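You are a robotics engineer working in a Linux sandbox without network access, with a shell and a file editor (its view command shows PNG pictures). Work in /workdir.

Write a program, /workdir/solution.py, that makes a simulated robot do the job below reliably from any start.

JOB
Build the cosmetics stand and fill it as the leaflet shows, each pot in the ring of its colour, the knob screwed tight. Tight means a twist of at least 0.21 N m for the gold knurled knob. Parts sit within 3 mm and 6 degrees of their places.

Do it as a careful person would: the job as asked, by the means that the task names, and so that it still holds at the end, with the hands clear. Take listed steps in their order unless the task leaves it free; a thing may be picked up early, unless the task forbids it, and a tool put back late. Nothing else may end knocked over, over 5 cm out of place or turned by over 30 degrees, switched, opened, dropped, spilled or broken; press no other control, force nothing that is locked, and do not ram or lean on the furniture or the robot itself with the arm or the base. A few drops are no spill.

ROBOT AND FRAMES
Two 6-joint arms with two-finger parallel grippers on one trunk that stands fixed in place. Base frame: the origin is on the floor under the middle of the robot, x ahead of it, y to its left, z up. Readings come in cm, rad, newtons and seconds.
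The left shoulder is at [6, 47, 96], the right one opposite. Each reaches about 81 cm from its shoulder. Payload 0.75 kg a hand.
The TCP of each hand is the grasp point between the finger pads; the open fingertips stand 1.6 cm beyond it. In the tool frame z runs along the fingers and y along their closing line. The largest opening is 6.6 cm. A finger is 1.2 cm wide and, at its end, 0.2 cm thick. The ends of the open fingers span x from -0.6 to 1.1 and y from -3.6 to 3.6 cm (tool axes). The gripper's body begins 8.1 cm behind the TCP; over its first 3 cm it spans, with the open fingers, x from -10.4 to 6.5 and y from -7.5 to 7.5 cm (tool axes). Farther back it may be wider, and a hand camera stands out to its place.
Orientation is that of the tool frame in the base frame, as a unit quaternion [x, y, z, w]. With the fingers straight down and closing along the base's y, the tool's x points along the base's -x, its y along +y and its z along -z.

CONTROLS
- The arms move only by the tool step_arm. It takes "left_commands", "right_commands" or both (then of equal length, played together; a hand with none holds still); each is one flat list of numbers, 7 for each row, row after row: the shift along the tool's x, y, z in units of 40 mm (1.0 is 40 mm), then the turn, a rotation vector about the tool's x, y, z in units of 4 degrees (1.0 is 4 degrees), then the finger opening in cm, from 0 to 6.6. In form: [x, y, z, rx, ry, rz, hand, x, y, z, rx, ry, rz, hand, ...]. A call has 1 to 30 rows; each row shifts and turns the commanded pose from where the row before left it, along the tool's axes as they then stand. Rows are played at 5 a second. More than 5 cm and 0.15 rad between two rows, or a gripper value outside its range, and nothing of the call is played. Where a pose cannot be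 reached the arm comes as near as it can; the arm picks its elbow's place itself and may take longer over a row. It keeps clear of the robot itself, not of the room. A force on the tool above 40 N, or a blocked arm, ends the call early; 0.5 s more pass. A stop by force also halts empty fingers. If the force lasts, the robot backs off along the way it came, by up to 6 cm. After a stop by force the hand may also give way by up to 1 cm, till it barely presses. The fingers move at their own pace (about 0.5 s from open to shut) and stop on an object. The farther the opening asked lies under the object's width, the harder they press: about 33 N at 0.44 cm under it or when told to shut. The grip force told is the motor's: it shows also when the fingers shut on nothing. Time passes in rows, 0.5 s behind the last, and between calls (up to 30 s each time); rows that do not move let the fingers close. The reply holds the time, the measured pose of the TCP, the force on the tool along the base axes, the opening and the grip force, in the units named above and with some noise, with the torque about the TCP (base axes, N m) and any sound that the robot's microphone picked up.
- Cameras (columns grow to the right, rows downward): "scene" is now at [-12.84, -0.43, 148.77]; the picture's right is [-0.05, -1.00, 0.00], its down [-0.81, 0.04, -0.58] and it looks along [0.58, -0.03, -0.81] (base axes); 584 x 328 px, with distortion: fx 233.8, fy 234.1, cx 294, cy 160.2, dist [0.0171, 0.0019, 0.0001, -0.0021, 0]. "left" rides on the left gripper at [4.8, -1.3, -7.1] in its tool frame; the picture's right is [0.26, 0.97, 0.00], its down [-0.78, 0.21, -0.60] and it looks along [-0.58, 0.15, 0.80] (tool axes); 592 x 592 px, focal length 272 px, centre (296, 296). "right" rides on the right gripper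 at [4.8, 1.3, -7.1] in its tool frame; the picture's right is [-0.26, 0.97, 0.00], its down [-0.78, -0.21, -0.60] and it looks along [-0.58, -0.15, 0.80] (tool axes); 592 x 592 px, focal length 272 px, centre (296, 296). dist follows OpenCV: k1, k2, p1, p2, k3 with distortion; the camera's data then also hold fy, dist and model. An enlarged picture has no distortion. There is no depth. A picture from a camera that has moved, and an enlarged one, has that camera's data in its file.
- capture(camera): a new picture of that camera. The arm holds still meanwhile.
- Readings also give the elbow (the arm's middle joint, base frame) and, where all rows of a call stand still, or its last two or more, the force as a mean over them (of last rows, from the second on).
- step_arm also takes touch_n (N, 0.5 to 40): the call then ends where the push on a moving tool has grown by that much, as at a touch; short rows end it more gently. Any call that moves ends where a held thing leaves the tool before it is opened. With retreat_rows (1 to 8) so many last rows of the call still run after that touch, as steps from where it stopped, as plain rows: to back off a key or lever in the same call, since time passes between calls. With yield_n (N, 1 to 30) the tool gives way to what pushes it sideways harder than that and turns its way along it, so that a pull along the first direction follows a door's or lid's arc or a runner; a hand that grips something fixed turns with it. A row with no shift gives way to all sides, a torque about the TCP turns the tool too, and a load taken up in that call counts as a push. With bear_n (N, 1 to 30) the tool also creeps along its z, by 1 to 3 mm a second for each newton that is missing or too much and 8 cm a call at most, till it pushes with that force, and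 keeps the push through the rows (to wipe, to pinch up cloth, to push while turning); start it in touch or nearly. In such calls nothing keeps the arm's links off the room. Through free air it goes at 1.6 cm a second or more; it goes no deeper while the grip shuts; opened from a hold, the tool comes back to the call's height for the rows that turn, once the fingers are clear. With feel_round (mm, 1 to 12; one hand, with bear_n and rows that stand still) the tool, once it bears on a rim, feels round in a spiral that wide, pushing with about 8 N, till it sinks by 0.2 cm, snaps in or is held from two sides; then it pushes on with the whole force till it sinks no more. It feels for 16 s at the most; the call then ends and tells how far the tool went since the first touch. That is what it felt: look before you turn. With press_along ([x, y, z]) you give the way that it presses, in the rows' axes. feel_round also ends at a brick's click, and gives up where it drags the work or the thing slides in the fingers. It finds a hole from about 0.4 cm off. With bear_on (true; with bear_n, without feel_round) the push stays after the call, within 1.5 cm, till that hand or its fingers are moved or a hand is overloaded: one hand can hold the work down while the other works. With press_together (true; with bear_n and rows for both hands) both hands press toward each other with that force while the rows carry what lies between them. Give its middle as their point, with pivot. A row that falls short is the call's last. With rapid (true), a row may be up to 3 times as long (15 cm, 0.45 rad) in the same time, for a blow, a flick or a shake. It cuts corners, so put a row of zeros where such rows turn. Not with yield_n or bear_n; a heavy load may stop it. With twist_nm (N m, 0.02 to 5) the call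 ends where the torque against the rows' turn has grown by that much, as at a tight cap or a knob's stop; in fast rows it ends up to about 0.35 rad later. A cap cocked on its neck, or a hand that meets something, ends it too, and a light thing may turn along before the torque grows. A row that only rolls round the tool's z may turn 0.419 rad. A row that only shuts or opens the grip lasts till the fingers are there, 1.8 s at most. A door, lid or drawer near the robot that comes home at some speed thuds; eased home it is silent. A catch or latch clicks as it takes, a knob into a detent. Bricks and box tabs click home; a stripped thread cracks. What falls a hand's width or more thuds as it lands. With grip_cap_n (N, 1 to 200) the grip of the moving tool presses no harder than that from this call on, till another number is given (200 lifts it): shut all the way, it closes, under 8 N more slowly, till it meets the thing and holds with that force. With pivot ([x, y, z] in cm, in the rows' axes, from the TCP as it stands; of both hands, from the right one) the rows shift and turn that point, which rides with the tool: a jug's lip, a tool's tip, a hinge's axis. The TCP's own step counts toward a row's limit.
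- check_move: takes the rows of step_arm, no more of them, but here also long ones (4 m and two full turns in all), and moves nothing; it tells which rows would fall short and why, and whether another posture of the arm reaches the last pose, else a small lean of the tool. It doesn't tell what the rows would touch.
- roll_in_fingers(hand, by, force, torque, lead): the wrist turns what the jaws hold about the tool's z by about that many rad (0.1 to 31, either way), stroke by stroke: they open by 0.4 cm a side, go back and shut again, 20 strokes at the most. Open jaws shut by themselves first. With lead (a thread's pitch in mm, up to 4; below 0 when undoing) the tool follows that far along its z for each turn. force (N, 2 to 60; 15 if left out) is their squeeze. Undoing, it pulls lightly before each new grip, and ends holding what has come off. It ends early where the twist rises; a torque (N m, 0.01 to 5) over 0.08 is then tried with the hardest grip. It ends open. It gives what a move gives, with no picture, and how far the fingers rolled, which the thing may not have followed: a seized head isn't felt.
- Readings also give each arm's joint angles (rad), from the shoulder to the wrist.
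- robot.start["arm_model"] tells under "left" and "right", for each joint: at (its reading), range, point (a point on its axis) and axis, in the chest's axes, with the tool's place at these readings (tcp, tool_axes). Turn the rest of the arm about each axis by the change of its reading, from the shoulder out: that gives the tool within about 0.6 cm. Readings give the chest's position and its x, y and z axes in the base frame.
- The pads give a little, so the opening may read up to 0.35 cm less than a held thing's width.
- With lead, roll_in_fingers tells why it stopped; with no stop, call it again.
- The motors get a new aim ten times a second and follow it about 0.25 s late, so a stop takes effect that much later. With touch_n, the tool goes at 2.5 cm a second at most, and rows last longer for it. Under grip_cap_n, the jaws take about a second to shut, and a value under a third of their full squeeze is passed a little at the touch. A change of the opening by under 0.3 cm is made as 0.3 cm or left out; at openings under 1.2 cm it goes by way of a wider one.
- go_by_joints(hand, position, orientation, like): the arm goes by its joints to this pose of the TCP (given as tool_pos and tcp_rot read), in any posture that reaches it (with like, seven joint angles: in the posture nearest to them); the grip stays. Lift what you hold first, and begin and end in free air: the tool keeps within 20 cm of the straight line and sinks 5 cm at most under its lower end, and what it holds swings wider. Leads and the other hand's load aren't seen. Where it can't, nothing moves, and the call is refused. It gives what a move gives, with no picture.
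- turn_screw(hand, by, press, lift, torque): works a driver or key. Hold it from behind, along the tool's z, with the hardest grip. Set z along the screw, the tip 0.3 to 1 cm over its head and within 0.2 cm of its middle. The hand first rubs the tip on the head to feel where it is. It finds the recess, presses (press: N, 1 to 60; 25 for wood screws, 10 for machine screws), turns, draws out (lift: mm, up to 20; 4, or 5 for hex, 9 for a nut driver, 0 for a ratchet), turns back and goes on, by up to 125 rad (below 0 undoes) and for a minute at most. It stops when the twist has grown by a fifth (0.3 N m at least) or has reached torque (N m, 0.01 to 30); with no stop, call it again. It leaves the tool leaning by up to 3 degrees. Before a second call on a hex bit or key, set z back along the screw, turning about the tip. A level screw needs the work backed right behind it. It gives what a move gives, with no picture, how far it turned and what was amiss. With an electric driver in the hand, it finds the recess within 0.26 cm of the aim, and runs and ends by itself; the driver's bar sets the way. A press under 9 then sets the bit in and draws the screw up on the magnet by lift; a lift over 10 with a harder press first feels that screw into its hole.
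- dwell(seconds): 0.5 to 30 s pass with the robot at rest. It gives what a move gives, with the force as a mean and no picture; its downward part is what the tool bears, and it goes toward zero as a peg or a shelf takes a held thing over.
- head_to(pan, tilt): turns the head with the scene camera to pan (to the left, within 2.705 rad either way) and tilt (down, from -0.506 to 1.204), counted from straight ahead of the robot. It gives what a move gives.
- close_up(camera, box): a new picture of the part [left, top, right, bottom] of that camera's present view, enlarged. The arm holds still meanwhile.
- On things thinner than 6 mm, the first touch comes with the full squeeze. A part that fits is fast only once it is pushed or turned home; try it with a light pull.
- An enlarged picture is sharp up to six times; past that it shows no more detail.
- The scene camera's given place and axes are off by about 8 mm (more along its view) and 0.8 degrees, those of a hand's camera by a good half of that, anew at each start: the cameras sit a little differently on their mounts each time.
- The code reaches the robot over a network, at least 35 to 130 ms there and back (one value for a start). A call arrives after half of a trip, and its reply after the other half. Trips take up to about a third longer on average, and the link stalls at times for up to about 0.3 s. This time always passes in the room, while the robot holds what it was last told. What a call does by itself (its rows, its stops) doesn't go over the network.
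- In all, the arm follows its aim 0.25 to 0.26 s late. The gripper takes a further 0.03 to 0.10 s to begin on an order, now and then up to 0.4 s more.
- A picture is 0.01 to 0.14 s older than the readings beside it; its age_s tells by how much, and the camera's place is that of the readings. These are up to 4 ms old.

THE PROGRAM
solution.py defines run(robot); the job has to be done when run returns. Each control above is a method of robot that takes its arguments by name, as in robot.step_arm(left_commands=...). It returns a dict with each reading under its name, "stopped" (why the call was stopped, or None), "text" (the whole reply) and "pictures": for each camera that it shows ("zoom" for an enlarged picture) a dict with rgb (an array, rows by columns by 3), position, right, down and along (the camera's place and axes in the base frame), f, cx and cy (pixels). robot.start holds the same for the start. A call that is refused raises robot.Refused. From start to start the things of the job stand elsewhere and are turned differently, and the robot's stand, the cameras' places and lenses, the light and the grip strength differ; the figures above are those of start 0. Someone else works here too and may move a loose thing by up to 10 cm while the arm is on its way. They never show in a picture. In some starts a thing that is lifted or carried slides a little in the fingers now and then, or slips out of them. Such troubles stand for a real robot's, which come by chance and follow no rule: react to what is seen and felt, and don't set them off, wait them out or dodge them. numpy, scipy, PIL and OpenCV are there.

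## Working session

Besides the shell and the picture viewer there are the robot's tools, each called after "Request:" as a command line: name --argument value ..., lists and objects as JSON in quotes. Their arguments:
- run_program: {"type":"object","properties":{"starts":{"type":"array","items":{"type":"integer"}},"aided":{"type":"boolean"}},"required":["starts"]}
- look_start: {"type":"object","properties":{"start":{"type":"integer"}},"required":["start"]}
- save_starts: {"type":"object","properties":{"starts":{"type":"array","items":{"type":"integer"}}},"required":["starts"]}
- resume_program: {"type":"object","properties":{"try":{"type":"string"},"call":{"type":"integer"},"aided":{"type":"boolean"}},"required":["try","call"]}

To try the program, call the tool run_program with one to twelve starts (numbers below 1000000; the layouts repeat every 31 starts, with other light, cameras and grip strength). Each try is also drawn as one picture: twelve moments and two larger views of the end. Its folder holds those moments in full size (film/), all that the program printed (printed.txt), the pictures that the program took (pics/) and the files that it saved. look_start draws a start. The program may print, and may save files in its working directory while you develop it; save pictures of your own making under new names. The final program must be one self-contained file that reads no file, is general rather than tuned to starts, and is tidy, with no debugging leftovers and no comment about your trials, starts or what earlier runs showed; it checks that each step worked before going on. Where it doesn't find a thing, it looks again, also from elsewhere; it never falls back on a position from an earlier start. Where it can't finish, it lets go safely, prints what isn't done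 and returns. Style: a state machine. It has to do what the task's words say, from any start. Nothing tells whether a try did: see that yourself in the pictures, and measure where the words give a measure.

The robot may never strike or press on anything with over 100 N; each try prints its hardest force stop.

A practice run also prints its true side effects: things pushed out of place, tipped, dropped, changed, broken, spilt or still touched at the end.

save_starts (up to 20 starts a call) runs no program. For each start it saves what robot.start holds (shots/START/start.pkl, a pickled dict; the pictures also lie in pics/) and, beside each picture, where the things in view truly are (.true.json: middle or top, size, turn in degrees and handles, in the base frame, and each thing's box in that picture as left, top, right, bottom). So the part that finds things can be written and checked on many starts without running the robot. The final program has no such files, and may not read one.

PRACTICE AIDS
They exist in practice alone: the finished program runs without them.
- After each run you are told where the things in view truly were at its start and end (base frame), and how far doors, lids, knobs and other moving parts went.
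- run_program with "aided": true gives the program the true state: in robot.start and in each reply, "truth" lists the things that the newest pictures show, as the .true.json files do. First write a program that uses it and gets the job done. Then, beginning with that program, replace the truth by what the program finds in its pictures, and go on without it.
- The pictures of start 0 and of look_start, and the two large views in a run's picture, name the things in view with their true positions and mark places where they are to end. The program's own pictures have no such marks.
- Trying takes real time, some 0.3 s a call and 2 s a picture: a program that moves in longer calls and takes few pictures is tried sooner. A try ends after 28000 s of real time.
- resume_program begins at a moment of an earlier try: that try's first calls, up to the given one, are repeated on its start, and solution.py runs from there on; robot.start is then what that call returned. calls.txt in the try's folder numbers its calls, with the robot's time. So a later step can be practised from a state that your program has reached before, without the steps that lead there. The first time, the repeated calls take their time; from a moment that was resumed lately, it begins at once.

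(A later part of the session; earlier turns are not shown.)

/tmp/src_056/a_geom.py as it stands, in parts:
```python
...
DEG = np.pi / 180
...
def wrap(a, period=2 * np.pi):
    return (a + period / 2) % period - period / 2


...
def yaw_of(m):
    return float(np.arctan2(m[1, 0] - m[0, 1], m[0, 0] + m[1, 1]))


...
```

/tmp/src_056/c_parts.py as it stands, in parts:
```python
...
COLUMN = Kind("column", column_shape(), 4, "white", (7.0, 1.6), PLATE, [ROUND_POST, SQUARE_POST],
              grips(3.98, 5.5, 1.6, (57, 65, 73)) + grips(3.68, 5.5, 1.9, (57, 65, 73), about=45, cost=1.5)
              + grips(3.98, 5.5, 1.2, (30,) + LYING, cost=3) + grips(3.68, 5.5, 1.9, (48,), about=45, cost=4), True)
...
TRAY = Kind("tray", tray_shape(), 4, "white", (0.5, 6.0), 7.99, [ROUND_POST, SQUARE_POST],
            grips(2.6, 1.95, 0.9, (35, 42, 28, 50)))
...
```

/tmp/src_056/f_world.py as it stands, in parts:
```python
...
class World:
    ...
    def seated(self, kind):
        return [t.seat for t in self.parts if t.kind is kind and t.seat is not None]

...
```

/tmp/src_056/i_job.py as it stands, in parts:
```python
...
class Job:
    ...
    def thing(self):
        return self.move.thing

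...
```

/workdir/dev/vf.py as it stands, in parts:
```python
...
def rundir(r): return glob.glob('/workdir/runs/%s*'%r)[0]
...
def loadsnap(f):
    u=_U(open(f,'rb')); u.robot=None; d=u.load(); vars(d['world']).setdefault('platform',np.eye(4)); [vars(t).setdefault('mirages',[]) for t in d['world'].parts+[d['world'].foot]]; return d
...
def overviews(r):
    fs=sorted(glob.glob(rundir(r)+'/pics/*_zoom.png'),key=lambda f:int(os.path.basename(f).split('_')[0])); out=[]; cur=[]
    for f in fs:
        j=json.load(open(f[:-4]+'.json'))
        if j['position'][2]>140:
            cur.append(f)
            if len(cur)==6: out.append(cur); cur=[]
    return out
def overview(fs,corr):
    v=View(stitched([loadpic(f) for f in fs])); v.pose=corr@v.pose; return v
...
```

Request:
run_program --starts '[61,62,64,65,67,68,69,70,71,77,82,105]'

```text
start 61: the program ran to its end; ended at 1579 s after 1143 calls; force stops 0; side effects: none; picture: runs/056_start61/film.png
truly, at the start (base frame, cm): cream stand foot middle [48.0, 10.8, 85.3], turned -90.0 degrees; grooved cream column middle [33.4, 20.2, 78.5], turned 75.0 degrees; small green pot middle [46.8, -20.8, 77.1], turned -79.0 degrees; pink divider middle [55.0, -4.2, 78.0], turned 0.0 degrees; red lipstick middle [37.9, -31.9, 77.6], turned 150.0 degrees; small blue pot middle [46.7, -27.2, 77.1], turned -54.0 degrees; pink divider middle [55.0, -8.2, 78.0], turned 0.0 degrees; red lipstick middle [39.6, -27.7, 78.6], turned -101.0 degrees; small yellow pot middle [28.2, -3.0, 76.1], turned 176.0 degrees; pink divider middle [55.0, -12.2, 78.0], turned 0.0 degrees; red lipstick middle [31.1, -27.1, 78.6], turned -59.0 degrees; small purple pot middle [26.6, -13.7, 76.0], turned 86.0 degrees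; pink divider middle [55.0, -16.2, 78.0], turned 0.0 degrees; red lipstick middle [52.7, -21.8, 78.6], turned -104.0 degrees; cream lipstick tray middle [62.4, 43.8, 76.3], turned -151.0 degrees; gold spacer middle [57.0, 23.2, 78.3], turned 37.0 degrees
truly, at the end (base frame, cm): cream stand foot middle [36.4, 11.6, 85.3], turned -32.0 degrees; pink divider middle [32.0, 14.2, 79.0], turned -32.0 degrees; red lipstick middle [35.1, 16.4, 87.1], turned -81.0 degrees; small blue pot middle [35.1, 17.1, 78.1], turned -70.0 degrees; pink divider middle [39.1, 15.9, 79.0], turned -122.0 degrees; red lipstick middle [31.5, 10.3, 87.1], turned 59.0 degrees; small yellow pot middle [30.9, 10.2, 78.1], turned -141.0 degrees; small purple pot middle [37.7, 6.0, 78.1], turned 12.0 degrees; pink divider middle [33.7, 7.2, 79.0], turned 58.0 degrees; red lipstick middle [37.6, 6.7, 87.1], turned -106.0 degrees; cream lipstick tray middle [36.4, 11.5, 84.3], turned -121.0 degrees; pink top dish middle [36.4, 11.5, 93.0], turned -51.0 degrees; gold knurled knob middle [36.4, 11.6, 95.5], turned -72.0 degrees
pick: the hand does not get to the column
pick: the tray is not well in the hand
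done

start 62: the program ran to its end; ended at 1518 s after 1120 calls; force stops 0; side effects: none; picture: runs/056_start62/film.png
truly, at the start (base frame, cm): cream stand foot middle [53.0, 0.8, 85.3], turned -90.0 degrees; grooved cream column middle [33.5, -10.9, 77.5], turned -56.0 degrees; small green pot middle [42.1, -43.9, 76.1], turned -174.0 degrees; pink divider middle [60.0, -14.2, 78.0], turned 0.0 degrees; red lipstick middle [34.4, -23.0, 77.6], turned -51.0 degrees; small blue pot middle [39.8, -32.1, 77.1], turned -166.0 degrees; pink divider middle [60.0, -18.2, 78.0], turned 0.0 degrees; red lipstick middle [53.4, -21.6, 78.6], turned 158.0 degrees; small yellow pot middle [37.0, 1.3, 77.1], turned 24.0 degrees; pink divider middle [60.0, -22.2, 78.0], turned 0.0 degrees; red lipstick middle [62.3, -41.4, 77.6], turned 100.0 degrees; small purple pot middle [50.0, -28.5, 77.1], turned -101.0 degrees; pink divider middle [60.0, -26.2, 78.0], turned 0.0 degrees; red lipstick middle [42.0, -21.3, 78.6], turned -35.0 degrees; cream lipstick tray middle [64.0, 33.4, 76.3], turned 35.0 degrees; gold spacer middle [53.3, -11.7, 78.3], turned -80.0 degrees
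truly, at the end (base frame, cm): cream stand foot middle [43.9, -17.6, 85.3], turned -30.0 degrees; grooved cream column middle [44.0, -17.6, 79.5], turned 60.0 degrees; pink divider middle [46.5, -13.1, 79.0], turned -120.0 degrees; small blue pot middle [42.5, -12.1, 78.1], turned 179.0 degrees; pink divider middle [41.4, -22.0, 79.0], turned 60.0 degrees; red lipstick middle [45.1, -22.4, 87.1], turned -173.0 degrees; small yellow pot middle [38.4, -19.0, 78.1], turned 99.0 degrees; pink divider middle [39.6, -15.0, 79.0], turned -30.0 degrees; red lipstick middle [39.0, -18.7, 87.1], turned 157.0 degrees; red lipstick middle [42.7, -12.8, 87.1], turned -39.0 degrees; cream lipstick tray middle [43.9, -17.6, 84.3], turned 58.0 degrees; gold spacer middle [43.9, -17.6, 88.9], turned -114.0 degrees; pink top dish middle [43.9, -17.6, 93.0], turned -155.0 degrees; gold knurled knob middle [43.9, -17.6, 95.5], turned -121.0 degrees
done

start 64: the program ran to its end; ended at 1374 s after 1043 calls; force stops 0; side effects: none; picture: runs/056_start64/film.png
truly, at the start (base frame, cm): cream stand foot middle [51.2, 2.1, 85.3], turned 2.0 degrees; grooved cream column middle [27.5, 29.4, 77.5], turned 82.0 degrees; small green pot middle [26.3, -29.6, 76.0], turned -93.0 degrees; pink divider middle [55.0, -9.2, 78.0], turned 0.0 degrees; red lipstick middle [59.1, -31.0, 78.6], turned -153.0 degrees; small blue pot middle [43.0, -28.9, 77.1], turned -54.0 degrees; pink divider middle [55.0, -13.2, 78.0], turned 0.0 degrees; red lipstick middle [43.7, -40.6, 77.6], turned 52.0 degrees; small yellow pot middle [28.9, -1.5, 76.6], turned -176.0 degrees; pink divider middle [55.0, -17.2, 78.0], turned 0.0 degrees; red lipstick middle [54.3, -37.2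, 75.0], turned 178.0 degrees; small purple pot middle [44.9, -22.0, 77.1], turned -55.0 degrees; pink divider middle [55.0, -21.2, 78.0], turned 0.0 degrees; red lipstick middle [35.0, -24.4, 78.6], turned 148.0 degrees; cream lipstick tray middle [56.9, 41.3, 76.3], turned 105.0 degrees; gold spacer middle [40.0, 18.2, 78.3], turned 146.0 degrees
truly, at the end (base frame, cm): cream stand foot middle [37.1, 9.3, 85.3], turned -152.0 degrees; small green pot middle [35.5, 3.9, 78.1], turned -118.0 degrees; red lipstick middle [32.4, 10.9, 87.1], turned -130.0 degrees; pink divider middle [34.8, 13.9, 79.0], turned -62.0 degrees; pink divider middle [39.5, 4.8, 79.0], turned 117.0 degrees; red lipstick middle [38.8, 14.0, 87.1], turned 5.0 degrees; small purple pot middle [31.7, 11.0, 78.1], turned -178.0 degrees; pink divider middle [32.6, 6.9, 79.0], turned 28.0 degrees; red lipstick middle [35.4, 4.5, 87.1], turned -62.0 degrees; cream lipstick tray middle [37.1, 9.3, 84.3], turned 115.0 degrees; gold spacer middle [37.2, 9.3, 88.9], turned -85.0 degrees; pink top dish middle [37.2, 9.3, 93.0], turned -154.0 degrees; gold knurled knob middle [37.1, 9.3, 95.5], turned -1.0 degrees
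pick: the blue pot is not well in the hand
done

start 65: the program ran to its end; ended at 2213 s after 1477 calls; force stops 0; side effects: none; picture: runs/056_start65/film.png
truly, at the start (base frame, cm): cream stand foot middle [38.0, 5.8, 85.3], turned -90.0 degrees; grooved cream column middle [23.8, 4.8, 78.5], turned 49.0 degrees; small green pot middle [47.8, -28.8, 77.1], turned -162.0 degrees; pink divider middle [45.0, -9.2, 78.0], turned 0.0 degrees; red lipstick middle [27.5, -37.1, 77.6], turned 8.0 degrees; small blue pot middle [39.6, -37.2, 76.1], turned -156.0 degrees; pink divider middle [45.0, -13.2, 78.0], turned 0.0 degrees; red lipstick middle [33.0, -38.1, 77.6], turned 129.0 degrees; small yellow pot middle [51.5, 5.3, 77.1], turned 155.0 degrees; pink divider middle [45.0, -17.2, 78.0], turned 0.0 degrees; red lipstick middle [49.8, -39.7, 77.6], turned -65.0 degrees; small purple pot middle [22.4, -19.6, 77.1], turned -135.0 degrees; pink divider middle [45.0, -21.2, 78.0], turned 0.0 degrees; red lipstick middle [34.1, -20.6, 78.6], turned 32.0 degrees; cream lipstick tray middle [48.8, 41.3, 76.3], turned -67.0 degrees; gold spacer middle [40.2, 19.6, 78.3], turned -124.0 degrees
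truly, at the end (base frame, cm): cream stand foot middle [35.1, 7.5, 85.3], turned -12.0 degrees; pink divider middle [36.1, 12.5, 79.0], turned -102.0 degrees; red lipstick middle [32.1, 11.6, 87.1], turned 146.0 degrees; small blue pot middle [32.0, 12.2, 78.1], turned -139.0 degrees; red lipstick middle [30.9, 4.6, 87.1], turned -60.0 degrees; small yellow pot middle [30.3, 4.3, 78.1], turned -172.0 degrees; pink divider middle [33.9, 2.5, 79.0], turned 78.0 degrees; pink divider middle [30.0, 8.5, 79.0], turned -12.0 degrees; cream lipstick tray middle [35.0, 7.5, 84.3], turned -10.0 degrees; pink top dish middle [35.1, 7.4, 93.0], turned 86.0 degrees; gold knurled knob middle [35.1, 7.5, 95.5], turned 1.0 degrees
release: the tray is not in its place
insert: the tray does not go in
insert: the tray does not go in
release: the tray is not in its place
insert: the tray does not go in
insert: the tray does not go in
insert: the tray does not go in
done

start 67: the program ran to its end; ended at 1383 s after 1014 calls; force stops 0; side effects: none; picture: runs/056_start67/film.png
truly, at the start (base frame, cm): cream stand foot middle [47.4, 0.7, 85.3], turned -178.0 degrees; grooved cream column middle [42.8, -13.4, 78.5], turned -172.0 degrees; small green pot middle [49.6, -42.1, 76.1], turned 147.0 degrees; pink divider middle [60.0, -14.2, 78.0], turned 0.0 degrees; red lipstick middle [62.5, -34.1, 78.6], turned -90.0 degrees; small blue pot middle [34.0, -36.4, 76.6], turned 25.0 degrees; pink divider middle [60.0, -18.2, 78.0], turned 0.0 degrees; red lipstick middle [43.5, -23.9, 78.6], turned -121.0 degrees; small yellow pot middle [33.6, 5.1, 76.1], turned 119.0 degrees; pink divider middle [60.0, -22.2, 78.0], turned 0.0 degrees; red lipstick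 middle [36.9, -28.8, 78.6], turned 58.0 degrees; small purple pot middle [37.7, -20.1, 77.1], turned 132.0 degrees; pink divider middle [60.0, -26.2, 78.0], turned 0.0 degrees; red lipstick middle [49.2, -29.1, 78.6], turned 142.0 degrees; cream lipstick tray middle [59.3, 33.9, 76.3], turned -144.0 degrees; gold spacer middle [31.8, 12.2, 77.3], turned 160.0 degrees
truly, at the end (base frame, cm): cream stand foot middle [42.2, -14.2, 85.3], turned 44.0 degrees; grooved cream column middle [42.2, -14.2, 79.5], turned 135.0 degrees; small green pot middle [42.3, -8.4, 78.1], turned -125.0 degrees; pink divider middle [45.8, -10.6, 79.0], turned -136.0 degrees; red lipstick middle [42.0, -19.1, 87.1], turned -18.0 degrees; small blue pot middle [36.5, -14.1, 78.1], turned 144.0 degrees; pink divider middle [38.6, -10.5, 79.0], turned -46.0 degrees; red lipstick middle [47.2, -14.2, 87.1], turned -65.0 degrees; small yellow pot middle [42.1, -19.8, 78.1], turned -108.0 degrees; pink divider middle [45.7, -17.8, 79.0], turned 134.0 degrees; red lipstick middle [42.3, -9.1, 87.1], turned 174.0 degrees; pink divider middle [38.5, -17.7, 79.0], turned 44.0 degrees; red lipstick middle [37.2, -14.0, 87.1], turned -41.0 degrees; cream lipstick tray middle [42.2, -14.2, 84.3], turned 134.0 degrees; gold spacer middle [42.2, -14.1, 88.9], turned 148.0 degrees; pink top dish middle [42.2, -14.2, 93.0], turned -11.0 degrees
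done

start 68: the program ran to its end; ended at 1472 s after 1106 calls; force stops 0; side effects: none; picture: runs/056_start68/film.png
truly, at the start (base frame, cm): cream stand foot middle [48.0, 5.8, 85.3], turned -90.0 degrees; grooved cream column middle [32.5, 23.5, 78.5], turned -24.0 degrees; small green pot middle [26.7, -22.6, 76.0], turned -87.0 degrees; pink divider middle [55.0, -9.2, 78.0], turned 0.0 degrees; red lipstick middle [39.9, -35.0, 77.6], turned -132.0 degrees; small blue pot middle [54.7, -30.9, 77.1], turned 72.0 degrees; pink divider middle [55.0, -13.2, 78.0], turned 0.0 degrees; red lipstick middle [30.0, -37.4, 75.0], turned 165.0 degrees; small yellow pot middle [33.0, 11.7, 77.1], turned 89.0 degrees; pink divider middle [55.0, -17.2, 78.0], turned 0.0 degrees; red lipstick middle [45.1, -27.4, 78.6], turned 80.0 degrees; small purple pot middle [50.4, -38.6, 76.1], turned 124.0 degrees; pink divider middle [55.0, -21.2, 78.0], turned 0.0 degrees; red lipstick middle [54.7, -26.1, 78.6], turned -90.0 degrees; cream lipstick tray middle [60.3, 41.0, 76.3], turned -33.0 degrees; gold spacer middle [54.8, 28.6, 78.3], turned 89.0 degrees
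truly, at the end (base frame, cm): cream stand foot middle [40.9, 8.4, 85.3], turned -61.0 degrees; pink divider middle [43.4, 3.9, 79.0], turned 119.0 degrees; red lipstick middle [42.3, 13.2, 87.1], turned 138.0 degrees; small yellow pot middle [35.4, 10.0, 78.1], turned 56.0 degrees; pink divider middle [38.4, 12.9, 79.0], turned -61.0 degrees; red lipstick middle [39.5, 3.6, 87.1], turned -102.0 degrees; small purple pot middle [39.3, 2.9, 78.1], turned 19.0 degrees; pink divider middle [36.4, 5.9, 79.0], turned 29.0 degrees; red lipstick middle [36.1, 9.8, 87.1], turned -76.0 degrees; cream lipstick tray middle [40.9, 8.4, 84.3], turned -151.0 degrees; pink top dish middle [40.9, 8.4, 93.0], turned -79.0 degrees; gold knurled knob middle [40.9, 8.4, 95.5], turned -165.0 degrees
calibrate: the left hand's views of the foot do not agree
done

start 69: the program ran to its end; ended at 1549 s after 1125 calls; force stops 0; side effects: none; picture: runs/056_start69/film.png
truly, at the start (base frame, cm): cream stand foot middle [43.0, 0.8, 85.3], turned -90.0 degrees; grooved cream column middle [23.9, 16.1, 77.5], turned -149.0 degrees; small green pot middle [40.9, -42.6, 76.1], turned -40.0 degrees; pink divider middle [50.0, -14.2, 78.0], turned 0.0 degrees; red lipstick middle [35.9, -20.6, 78.6], turned 92.0 degrees; small blue pot middle [40.9, -30.6, 77.1], turned -114.0 degrees; pink divider middle [50.0, -18.2, 78.0], turned 0.0 degrees; red lipstick middle [24.0, -34.7, 77.6], turned -82.0 degrees; small yellow pot middle [22.0, -2.8, 76.1], turned -14.0 degrees; pink divider middle [50.0, -22.2, 78.0], turned 0.0 degrees; red lipstick middle [49.3, -33.6, 78.6], turned 162.0 degrees; small purple pot middle [51.3, -40.7, 76.1], turned 148.0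 degrees; pink divider middle [50.0, -26.2, 78.0], turned 0.0 degrees; red lipstick middle [32.7, -44.2, 77.6], turned -47.0 degrees; cream lipstick tray middle [56.1, 36.9, 76.3], turned -170.0 degrees; gold spacer middle [38.8, 23.9, 78.3], turned -166.0 degrees
truly, at the end (base frame, cm): cream stand foot middle [31.5, 5.3, 85.3], turned -34.0 degrees; pink divider middle [34.5, 9.6, 79.0], turned -124.0 degrees; red lipstick middle [26.7, 4.4, 87.1], turned -63.0 degrees; small blue pot middle [30.4, 10.8, 78.1], turned 47.0 degrees; small yellow pot middle [26.0, 4.2, 78.1], turned 118.0 degrees; pink divider middle [28.8, 1.0, 79.0], turned 56.0 degrees; red lipstick middle [32.5, 0.3, 87.1], turned 66.0 degrees; small purple pot middle [32.7, -0.3, 78.1], turned 175.0 degrees; pink divider middle [27.1, 8.2, 79.0], turned -33.0 degrees; red lipstick middle [30.6, 10.2, 87.1], turned 98.0 degrees; cream lipstick tray middle [31.5, 5.3, 84.3], turned -125.0 degrees; pink top dish middle [31.6, 5.3, 93.0], turned -81.0 degrees; gold knurled knob middle [31.5, 5.3, 95.5], turned -142.0 degrees
pick: the blue pot is not well in the hand
done

start 70: the program ran to its end; ended at 1625 s after 1155 calls; force stops 1, the hardest at 40 N; side effects: none; picture: runs/056_start70/film.png
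truly, at the start (base frame, cm): cream stand foot middle [58.0, 5.8, 85.3], turned -90.0 degrees; grooved cream column middle [38.9, -2.0, 77.5], turned 91.0 degrees; small green pot middle [50.2, -15.3, 77.1], turned -76.0 degrees; pink divider middle [65.0, -9.2, 78.0], turned 0.0 degrees; red lipstick middle [54.1, -34.8, 77.6], turned 169.0 degrees; small blue pot middle [57.0, -17.0, 77.1], turned 81.0 degrees; pink divider middle [65.0, -13.2, 78.0], turned 0.0 degrees; red lipstick middle [58.9, -29.6, 78.6], turned 92.0 degrees; small yellow pot middle [38.7, -8.9, 76.1], turned -16.0 degrees; pink divider middle [65.0, -17.2, 78.0], turned 0.0 degrees; red lipstick middle [39.3, -15.2, 77.6], turned -119.0 degrees; small purple pot middle [45.5, -35.2, 76.6], turned -25.0 degrees; pink divider middle [65.0, -21.2, 78.0], turned 0.0 degrees; red lipstick middle [66.4, -40.4, 77.6], turned 131.0 degrees; cream lipstick tray middle [72.5, 37.7, 76.2], turned -102.0 degrees; gold spacer middle [39.5, 23.7, 77.3], turned 171.0 degrees
truly, at the end (base frame, cm): cream stand foot middle [46.9, -18.4, 85.3], turned 10.0 degrees; grooved cream column middle [46.9, -18.3, 79.5], turned -169.0 degrees; small green pot middle [50.2, -13.7, 78.1], turned 70.0 degrees; small blue pot middle [42.2, -15.0, 78.1], turned -46.0 degrees; pink divider middle [41.9, -19.2, 79.0], turned 10.0 degrees; red lipstick middle [44.0, -22.4, 87.1], turned 119.0 degrees; small yellow pot middle [43.6, -23.0, 78.1], turned 99.0 degrees; pink divider middle [52.2, -17.4, 79.0], turned -171.0 degrees; red lipstick middle [49.8, -14.3, 87.1], turned -142.0 degrees; pink divider middle [46.0, -13.3, 79.0], turned -80.0 degrees; red lipstick middle [42.9, -15.5, 87.1], turned 167.0 degrees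; cream lipstick tray middle [46.9, -18.3, 84.3], turned -170.0 degrees; gold spacer middle [46.9, -18.3, 88.9], turned -75.0 degrees; pink top dish middle [46.9, -18.3, 93.0], turned 80.0 degrees; gold knurled knob middle [46.9, -18.4, 95.5], turned 10.0 degrees
haul: the right arm stopped: stopped in row 2 (right hand): the force on the tool passed its limit at 40 N (the readings are from after the stop); the commanded pose is now the measured one
pick: the hand does not get to the spacer
pick: the hand does not get to the spacer
screw: the hand has left the knob's middle
done

start 71: the program ran to its end; ended at 1555 s after 1080 calls; force stops 0; side effects: none; picture: runs/056_start71/film.png
truly, at the start (base frame, cm): cream stand foot middle [44.0, 12.3, 85.3], turned -90.0 degrees; grooved cream column middle [28.8, 28.3, 78.5], turned -139.0 degrees; small green pot middle [38.3, -18.0, 77.1], turned 36.0 degrees; pink divider middle [51.1, -2.7, 78.0], turned 0.0 degrees; red lipstick middle [27.8, -15.5, 78.6], turned 85.0 degrees; small blue pot middle [32.5, -32.5, 76.1], turned -159.0 degrees; pink divider middle [51.1, -6.7, 78.0], turned 0.0 degrees; red lipstick middle [27.7, -30.5, 75.0], turned 177.0 degrees; small yellow pot middle [27.8, 20.3, 77.1], turned 73.0 degrees; pink divider middle [51.1, -10.7, 78.0], turned 0.0 degrees; red lipstick middle [50.9, -31.6, 77.6], turned -26.0 degrees; small purple pot middle [41.7, -10.7, 77.1], turned -154.0 degrees; pink divider middle [51.1, -14.7, 78.0], turned 0.0 degrees; red lipstick middle [22.8, -23.1, 75.0], turned -88.0 degrees; cream lipstick tray middle [51.1, 45.7, 76.3], turned -155.0 degrees; gold spacer middle [28.1, 9.4, 78.3], turned -80.0 degrees
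truly, at the end (base frame, cm): cream stand foot middle [33.8, 8.0, 85.3], turned -125.0 degrees; small green pot middle [34.7, 2.4, 78.1], turned -90.0 degrees; pink divider middle [36.8, 12.1, 79.0], turned -125.0 degrees; red lipstick middle [28.8, 7.5, 87.1], turned 91.0 degrees; small yellow pot middle [32.8, 13.6, 78.1], turned 142.0 degrees; pink divider middle [30.8, 3.9, 79.0], turned 55.0 degrees; red lipstick middle [34.3, 3.1, 87.1], turned 116.0 degrees; small purple pot middle [28.2, 7.0, 78.1], turned -173.0 degrees; pink divider middle [29.6, 11.0, 79.0], turned -35.0 degrees; red lipstick middle [33.2, 13.0, 87.1], turned 118.0 degrees; cream lipstick tray middle [33.8, 8.0, 84.3], turned 51.0 degrees; pink top dish middle [33.8, 8.0, 93.0], turned 123.0 degrees; gold knurled knob middle [33.8, 8.0, 95.5], turned 100.0 degrees
done

start 77: the program ran to its end; ended at 1641 s after 1191 calls; force stops 0; side effects: none; picture: runs/056_start77/film.png
truly, at the start (base frame, cm): cream stand foot middle [37.6, 7.8, 85.3], turned 84.0 degrees; grooved cream column middle [23.7, 7.1, 77.5], turned -11.0 degrees; small green pot middle [35.1, -23.8, 77.1], turned -42.0 degrees; pink divider middle [49.5, -8.5, 78.0], turned -1.0 degrees; red lipstick middle [42.0, -30.8, 78.6], turned -105.0 degrees; small blue pot middle [21.0, -16.4, 76.0], turned 97.0 degrees; pink divider middle [49.4, -12.5, 78.0], turned -1.0 degrees; red lipstick middle [41.6, -17.8, 78.6], turned -83.0 degrees; small yellow pot middle [35.3, -8.1, 77.1], turned 53.0 degrees; pink divider middle [49.3, -16.5, 78.0], turned -1.0 degrees; red lipstick middle [25.7, -29.8, 78.6], turned -109.0 degrees; small purple pot middle [29.3, -36.9, 76.1], turned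 -149.0 degrees; pink divider middle [49.3, -20.5, 78.0], turned -1.0 degrees; red lipstick middle [53.1, -25.6, 78.6], turned 157.0 degrees; cream lipstick tray middle [50.0, 38.1, 76.3], turned 103.0 degrees; gold spacer middle [54.9, 18.8, 78.3], turned 74.0 degrees
truly, at the end (base frame, cm): cream stand foot middle [32.2, 7.5, 85.3], turned 167.0 degrees; small green pot middle [27.5, 4.4, 78.1], turned -149.0 degrees; pink divider middle [33.4, 12.5, 79.0], turned -103.0 degrees; red lipstick middle [29.6, 11.7, 87.1], turned 48.0 degrees; red lipstick middle [28.1, 4.8, 87.1], turned 161.0 degrees; pink divider middle [31.1, 2.6, 79.0], turned 78.0 degrees; small purple pot middle [29.2, 12.3, 78.1], turned -85.0 degrees; pink divider middle [27.3, 8.7, 79.0], turned -12.0 degrees; red lipstick middle [35.0, 3.4, 87.1], turned 162.0 degrees; cream lipstick tray middle [32.2, 7.6, 84.3], turned -102.0 degrees; pink top dish middle [32.2, 7.5, 93.0], turned 28.0 degrees; gold knurled knob middle [32.2, 7.5, 95.5], turned 38.0 degrees
release: the purple pot is not in its place
done

start 82: the program ran to its end; ended at 1472 s after 1051 calls; force stops 1, the hardest at 40 N; side effects: none; picture: runs/056_start82/film.png
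truly, at the start (base frame, cm): cream stand foot middle [55.5, 11.1, 85.3], turned -173.0 degrees; grooved cream column middle [38.9, 27.8, 78.5], turned -160.0 degrees; small green pot middle [34.0, -25.3, 76.6], turned -116.0 degrees; pink divider middle [60.0, -4.2, 78.0], turned 0.0 degrees; red lipstick middle [42.8, -30.5, 77.6], turned -111.0 degrees; small blue pot middle [46.8, -24.7, 77.1], turned 109.0 degrees; pink divider middle [60.0, -8.2, 78.0], turned 0.0 degrees; red lipstick middle [64.4, -34.1, 77.6], turned 167.0 degrees; small yellow pot middle [33.8, 5.9, 76.1], turned -133.0 degrees; pink divider middle [60.0, -12.2, 78.0], turned 0.0 degrees; red lipstick middle [52.1, -31.5, 77.6], turned -25.0 degrees; small purple pot middle [50.2, -15.9, 77.1], turned 55.0 degrees; pink divider middle [60.0, -16.2, 78.0], turned 0.0 degrees; red lipstick middle [39.2, -32.0, 77.6], turned 92.0 degrees; cream lipstick tray middle [58.3, 40.8, 76.3], turned -90.0 degrees; gold spacer middle [39.1, 17.9, 78.3], turned 134.0 degrees
truly, at the end (base frame, cm): cream stand foot middle [41.0, 13.6, 85.3], turned -62.0 degrees; pink divider middle [38.7, 18.1, 79.0], turned -61.0 degrees; red lipstick middle [42.6, 18.3, 87.1], turned 62.0 degrees; pink divider middle [36.5, 11.2, 79.0], turned 29.0 degrees; red lipstick middle [39.6, 8.8, 87.1], turned 134.0 degrees; small yellow pot middle [35.6, 15.2, 78.1], turned -75.0 degrees; pink divider middle [45.7, 16.0, 79.0], turned -151.0 degrees; red lipstick middle [36.3, 15.1, 87.1], turned 58.0 degrees; small purple pot middle [39.4, 8.1, 78.1], turned 128.0 degrees; pink divider middle [43.4, 9.0, 79.0], turned 118.0 degrees; cream lipstick tray middle [41.1, 13.6, 84.3], turned -153.0 degrees; gold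 spacer middle [41.0, 13.6, 88.9], turned -92.0 degrees; pink top dish middle [41.0, 13.6, 93.0], turned -36.0 degrees; gold knurled knob middle [41.0, 13.6, 95.5], turned 171.0 degrees
haul: the right arm stopped: stopped in row 30 (right hand): the force on the tool passed its limit at 40 N (the readings are from after the stop); the commanded pose is now the measured one
done

start 105: the program ran to its end; ended at 1413 s after 1076 calls; force stops 0; side effects: none; picture: runs/056_start105/film.png
truly, at the start (base frame, cm): cream stand foot middle [44.2, 2.4, 85.3], turned -177.0 degrees; grooved cream column middle [39.0, 17.6, 78.5], turned -54.0 degrees; small green pot middle [42.8, -41.7, 76.1], turned 159.0 degrees; pink divider middle [55.0, -14.2, 78.0], turned 0.0 degrees; red lipstick middle [34.6, -41.3, 77.6], turned -22.0 degrees; small blue pot middle [53.0, -32.0, 77.1], turned -108.0 degrees; pink divider middle [55.0, -18.2, 78.0], turned 0.0 degrees; red lipstick middle [56.3, -45.6, 77.6], turned -146.0 degrees; small yellow pot middle [28.5, 2.7, 76.1], turned 118.0 degrees; pink divider middle [55.0, -22.2, 78.0], turned 0.0 degrees; red lipstick middle [44.9, -35.5, 78.6], turned -150.0 degrees; small purple pot middle [35.8, -24.0, 77.1], turned -176.0 degrees; pink divider middle [55.0, -26.2, 78.0], turned 0.0 degrees; red lipstick middle [45.0, -19.4, 78.6], turned 9.0 degrees; cream lipstick tray middle [54.5, 33.8, 76.3], turned -75.0 degrees; gold spacer middle [55.2, -11.5, 78.3], turned -88.0 degrees
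truly, at the end (base frame, cm): cream stand foot middle [36.9, -9.3, 85.3], turned 14.0 degrees; pink divider middle [38.3, -14.2, 79.0], turned 104.0 degrees; red lipstick middle [32.5, -6.9, 87.1], turned -114.0 degrees; small blue pot middle [32.1, -6.4, 78.1], turned 115.0 degrees; pink divider middle [35.7, -4.3, 79.0], turned -75.0 degrees; small yellow pot middle [34.1, -14.2, 78.1], turned -48.0 degrees; pink divider middle [32.0, -10.5, 79.0], turned 15.0 degrees; red lipstick middle [34.4, -13.7, 87.1], turned 93.0 degrees; red lipstick middle [39.3, -5.0, 87.1], turned 66.0 degrees; cream lipstick tray middle [36.9, -9.3, 84.3], turned -74.0 degrees; gold spacer middle [36.9, -9.3, 88.9], turned -72.0 degrees; pink top dish middle [36.9, -9.3, 93.0], turned 146.0 degrees; gold knurled knob middle [36.9, -9.3, 95.5], turned -11.0 degrees
pick: the dish is not well in the hand
done
```

View /workdir/runs/056_start71/film.png

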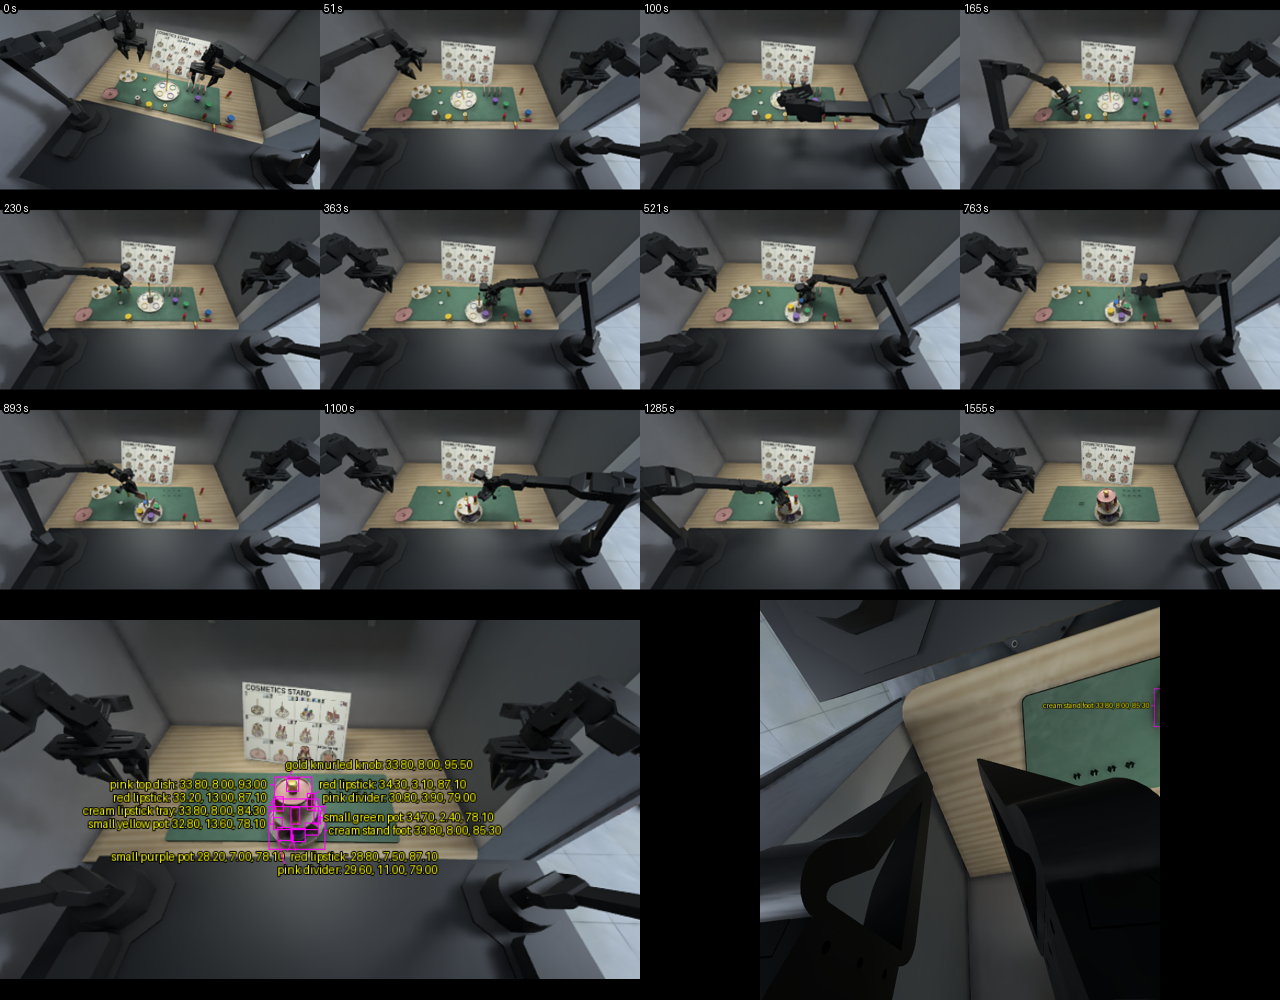

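```bash
cd /workdir; ls runs/056_start71/film; for r in runs/056_*; do echo -n "${r##*_} "; sed -n '/^TIGHTEN/,/^RELEASE/p' $r/trace.txt | grep -o "twist [-0-9.]*" | tail -3 | tr '\n' ' '; echo; done
```

```text
00_0s.png
01_51s.png
02_100s.png
03_165s.png
04_230s.png
05_363s.png
06_521s.png
07_763s.png
08_893s.png
09_1100s.png
10_1285s.png
11_1555s.png
start105 twist 0.3 twist 0.38 twist 0.32 
start61 twist 0.25 twist 0.2 twist 0.37 
start62 twist 0.28 twist 0.24 twist 0.36 
start64 twist 0.4 twist 0.31 twist 0.33 
start65 twist 0.23 twist 0.3 twist 0.38 
start67 twist 0.32 twist 0.41 
start68 twist 0.26 twist 0.32 twist 0.38 
start69 twist 0.21 twist 0.38 twist 0.48 
start70 twist 0.34 twist 0.4 
start71 twist 0.44 twist 0.17 twist 0.32 
start77 twist 0.28 twist 0.33 twist 0.41 
start82 twist 0.28 twist 0.35 twist 0.35 
```

```bash
cd /workdir/dev; cat > q54.py <<'E'
import vf,sys,os,glob
from core import *
TR={61:1,62:-2,64:-3,65:2,67:0,68:0,69:-1,70:0,71:-4,77:1,82:-1,105:2}
for s,tr in TR.items():
    r='056_start%d'%s; out=[]; last=None
    fs=sorted(glob.glob(vf.rundir(r)+'/snap/*_SURVEY.pk'))
    for f in fs:
        j=vf.loadsnap(f); W=j['world']; t=W.seated(TRAY)
        if t: out.append('%s%.1f'%(j['move'].thing.kind.name[0],wrap(yaw_of(t[0]),np.pi/2)/DEG))
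    v=vf.overview(vf.overviews(r)[-1],j['head'].correction)
    print(s,'true',tr,' '.join(out),'col %.1f'%(wrap(yaw_of(W.seated(COLUMN)[0]),np.pi/2)/DEG))
E
python3 q54.py; cd ..; grep -n "tray" runs/056_start65/trace.txt | grep -E "PICK|TROUBLE" | cut -c1-140
```

```text
61 true 1 t1.8 l1.8 l1.8 l1.9 l1.8 s1.8 d1.8 w1.8 f1.8 k1.8 col 0.0
62 true -2 t0.9 l0.9 l0.7 l0.8 l0.7 s0.7 d0.7 w0.7 f0.7 k0.7 k0.7 col 0.7
64 true -3 t-0.3 l-0.4 l-0.4 l-0.3 l-0.3 l-0.2 s-0.2 d-0.2 w-0.2 f-0.2 k-0.2 col -0.2
65 true 2 t0.3 l0.3 l0.3 l0.3 l0.2 s0.2 d0.2 w0.2 f0.2 k0.2 col -0.6
67 true 0 t0.1 l0.1 l0.1 l0.2 f0.2 l0.3 s0.3 d0.3 w0.3 f0.3 k0.3 k0.3 col 1.0
68 true 0 t0.2 l0.1 l0.1 l0.1 l0.1 l0.3 s0.3 d0.3 w0.3 f0.3 k0.3 col -0.4
69 true -1 t0.4 l0.3 l0.4 l0.3 l0.3 s0.3 d0.3 w0.3 f0.3 k0.3 col -0.1
70 true 0 t-0.1 l-0.2 l-0.2 l-0.3 l-0.1 s-0.1 s-0.1 s-0.1 d-0.1 w-0.1 f-0.1 k-0.1 k-0.1 k-0.1 k-0.1 col 1.6
71 true -4 t1.3 l1.3 l1.3 l1.3 l2.5 s2.5 d2.5 w2.5 k2.5 col -2.9
77 true 1 t0.3 l0.3 l0.2 l0.2 l0.3 s0.3 d0.3 w0.3 f0.3 k0.3 col 0.0
82 true -1 t1.2 l1.2 l1.2 l1.3 f1.3 l1.3 s1.3 d1.3 w1.3 f1.3 k1.3 col -1.4
105 true 2 t0.5 l0.5 l0.6 l0.5 l0.5 s0.5 d0.5 d0.5 w0.5 f0.5 k0.5 k0.5 col -0.5
524:PICK c607 t845 real1410 tray l35 cost 4.6 from [48.8, 42.3, 75.0] lean 0
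563:  TROUBLE the tray is not in its place
568:PICK c656 t905 real1511 tray r28 cost 4.3 from [36.6, 3.1, 83.0] lean 0
625:  TROUBLE the tray does not go in
666:  TROUBLE the tray does not go in
684:PICK c785 t1154 real1974 tray r42 cost 5.4 from [36.5, 3.3, 83.0] lean 0
729:  TROUBLE the tray is not in its place
734:PICK c838 t1225 real2096 tray r35 cost 6.0 from [36.5, 3.5, 83.0] lean 0
780:  TROUBLE the tray does not go in
799:PICK c917 t1363 real2379 tray r42 cost 7.4 from [36.6, 3.5, 83.1] lean 0
847:  TROUBLE the tray does not go in
865:PICK c992 t1494 real2687 tray r35 cost 8.0 from [36.7, 3.6, 83.1] lean 0
914:  TROUBLE the tray does not go in
931:PICK c1066 t1625 real2983 tray r28 cost 8.5 from [37.1, 4.7, 83.1] lean 0
```

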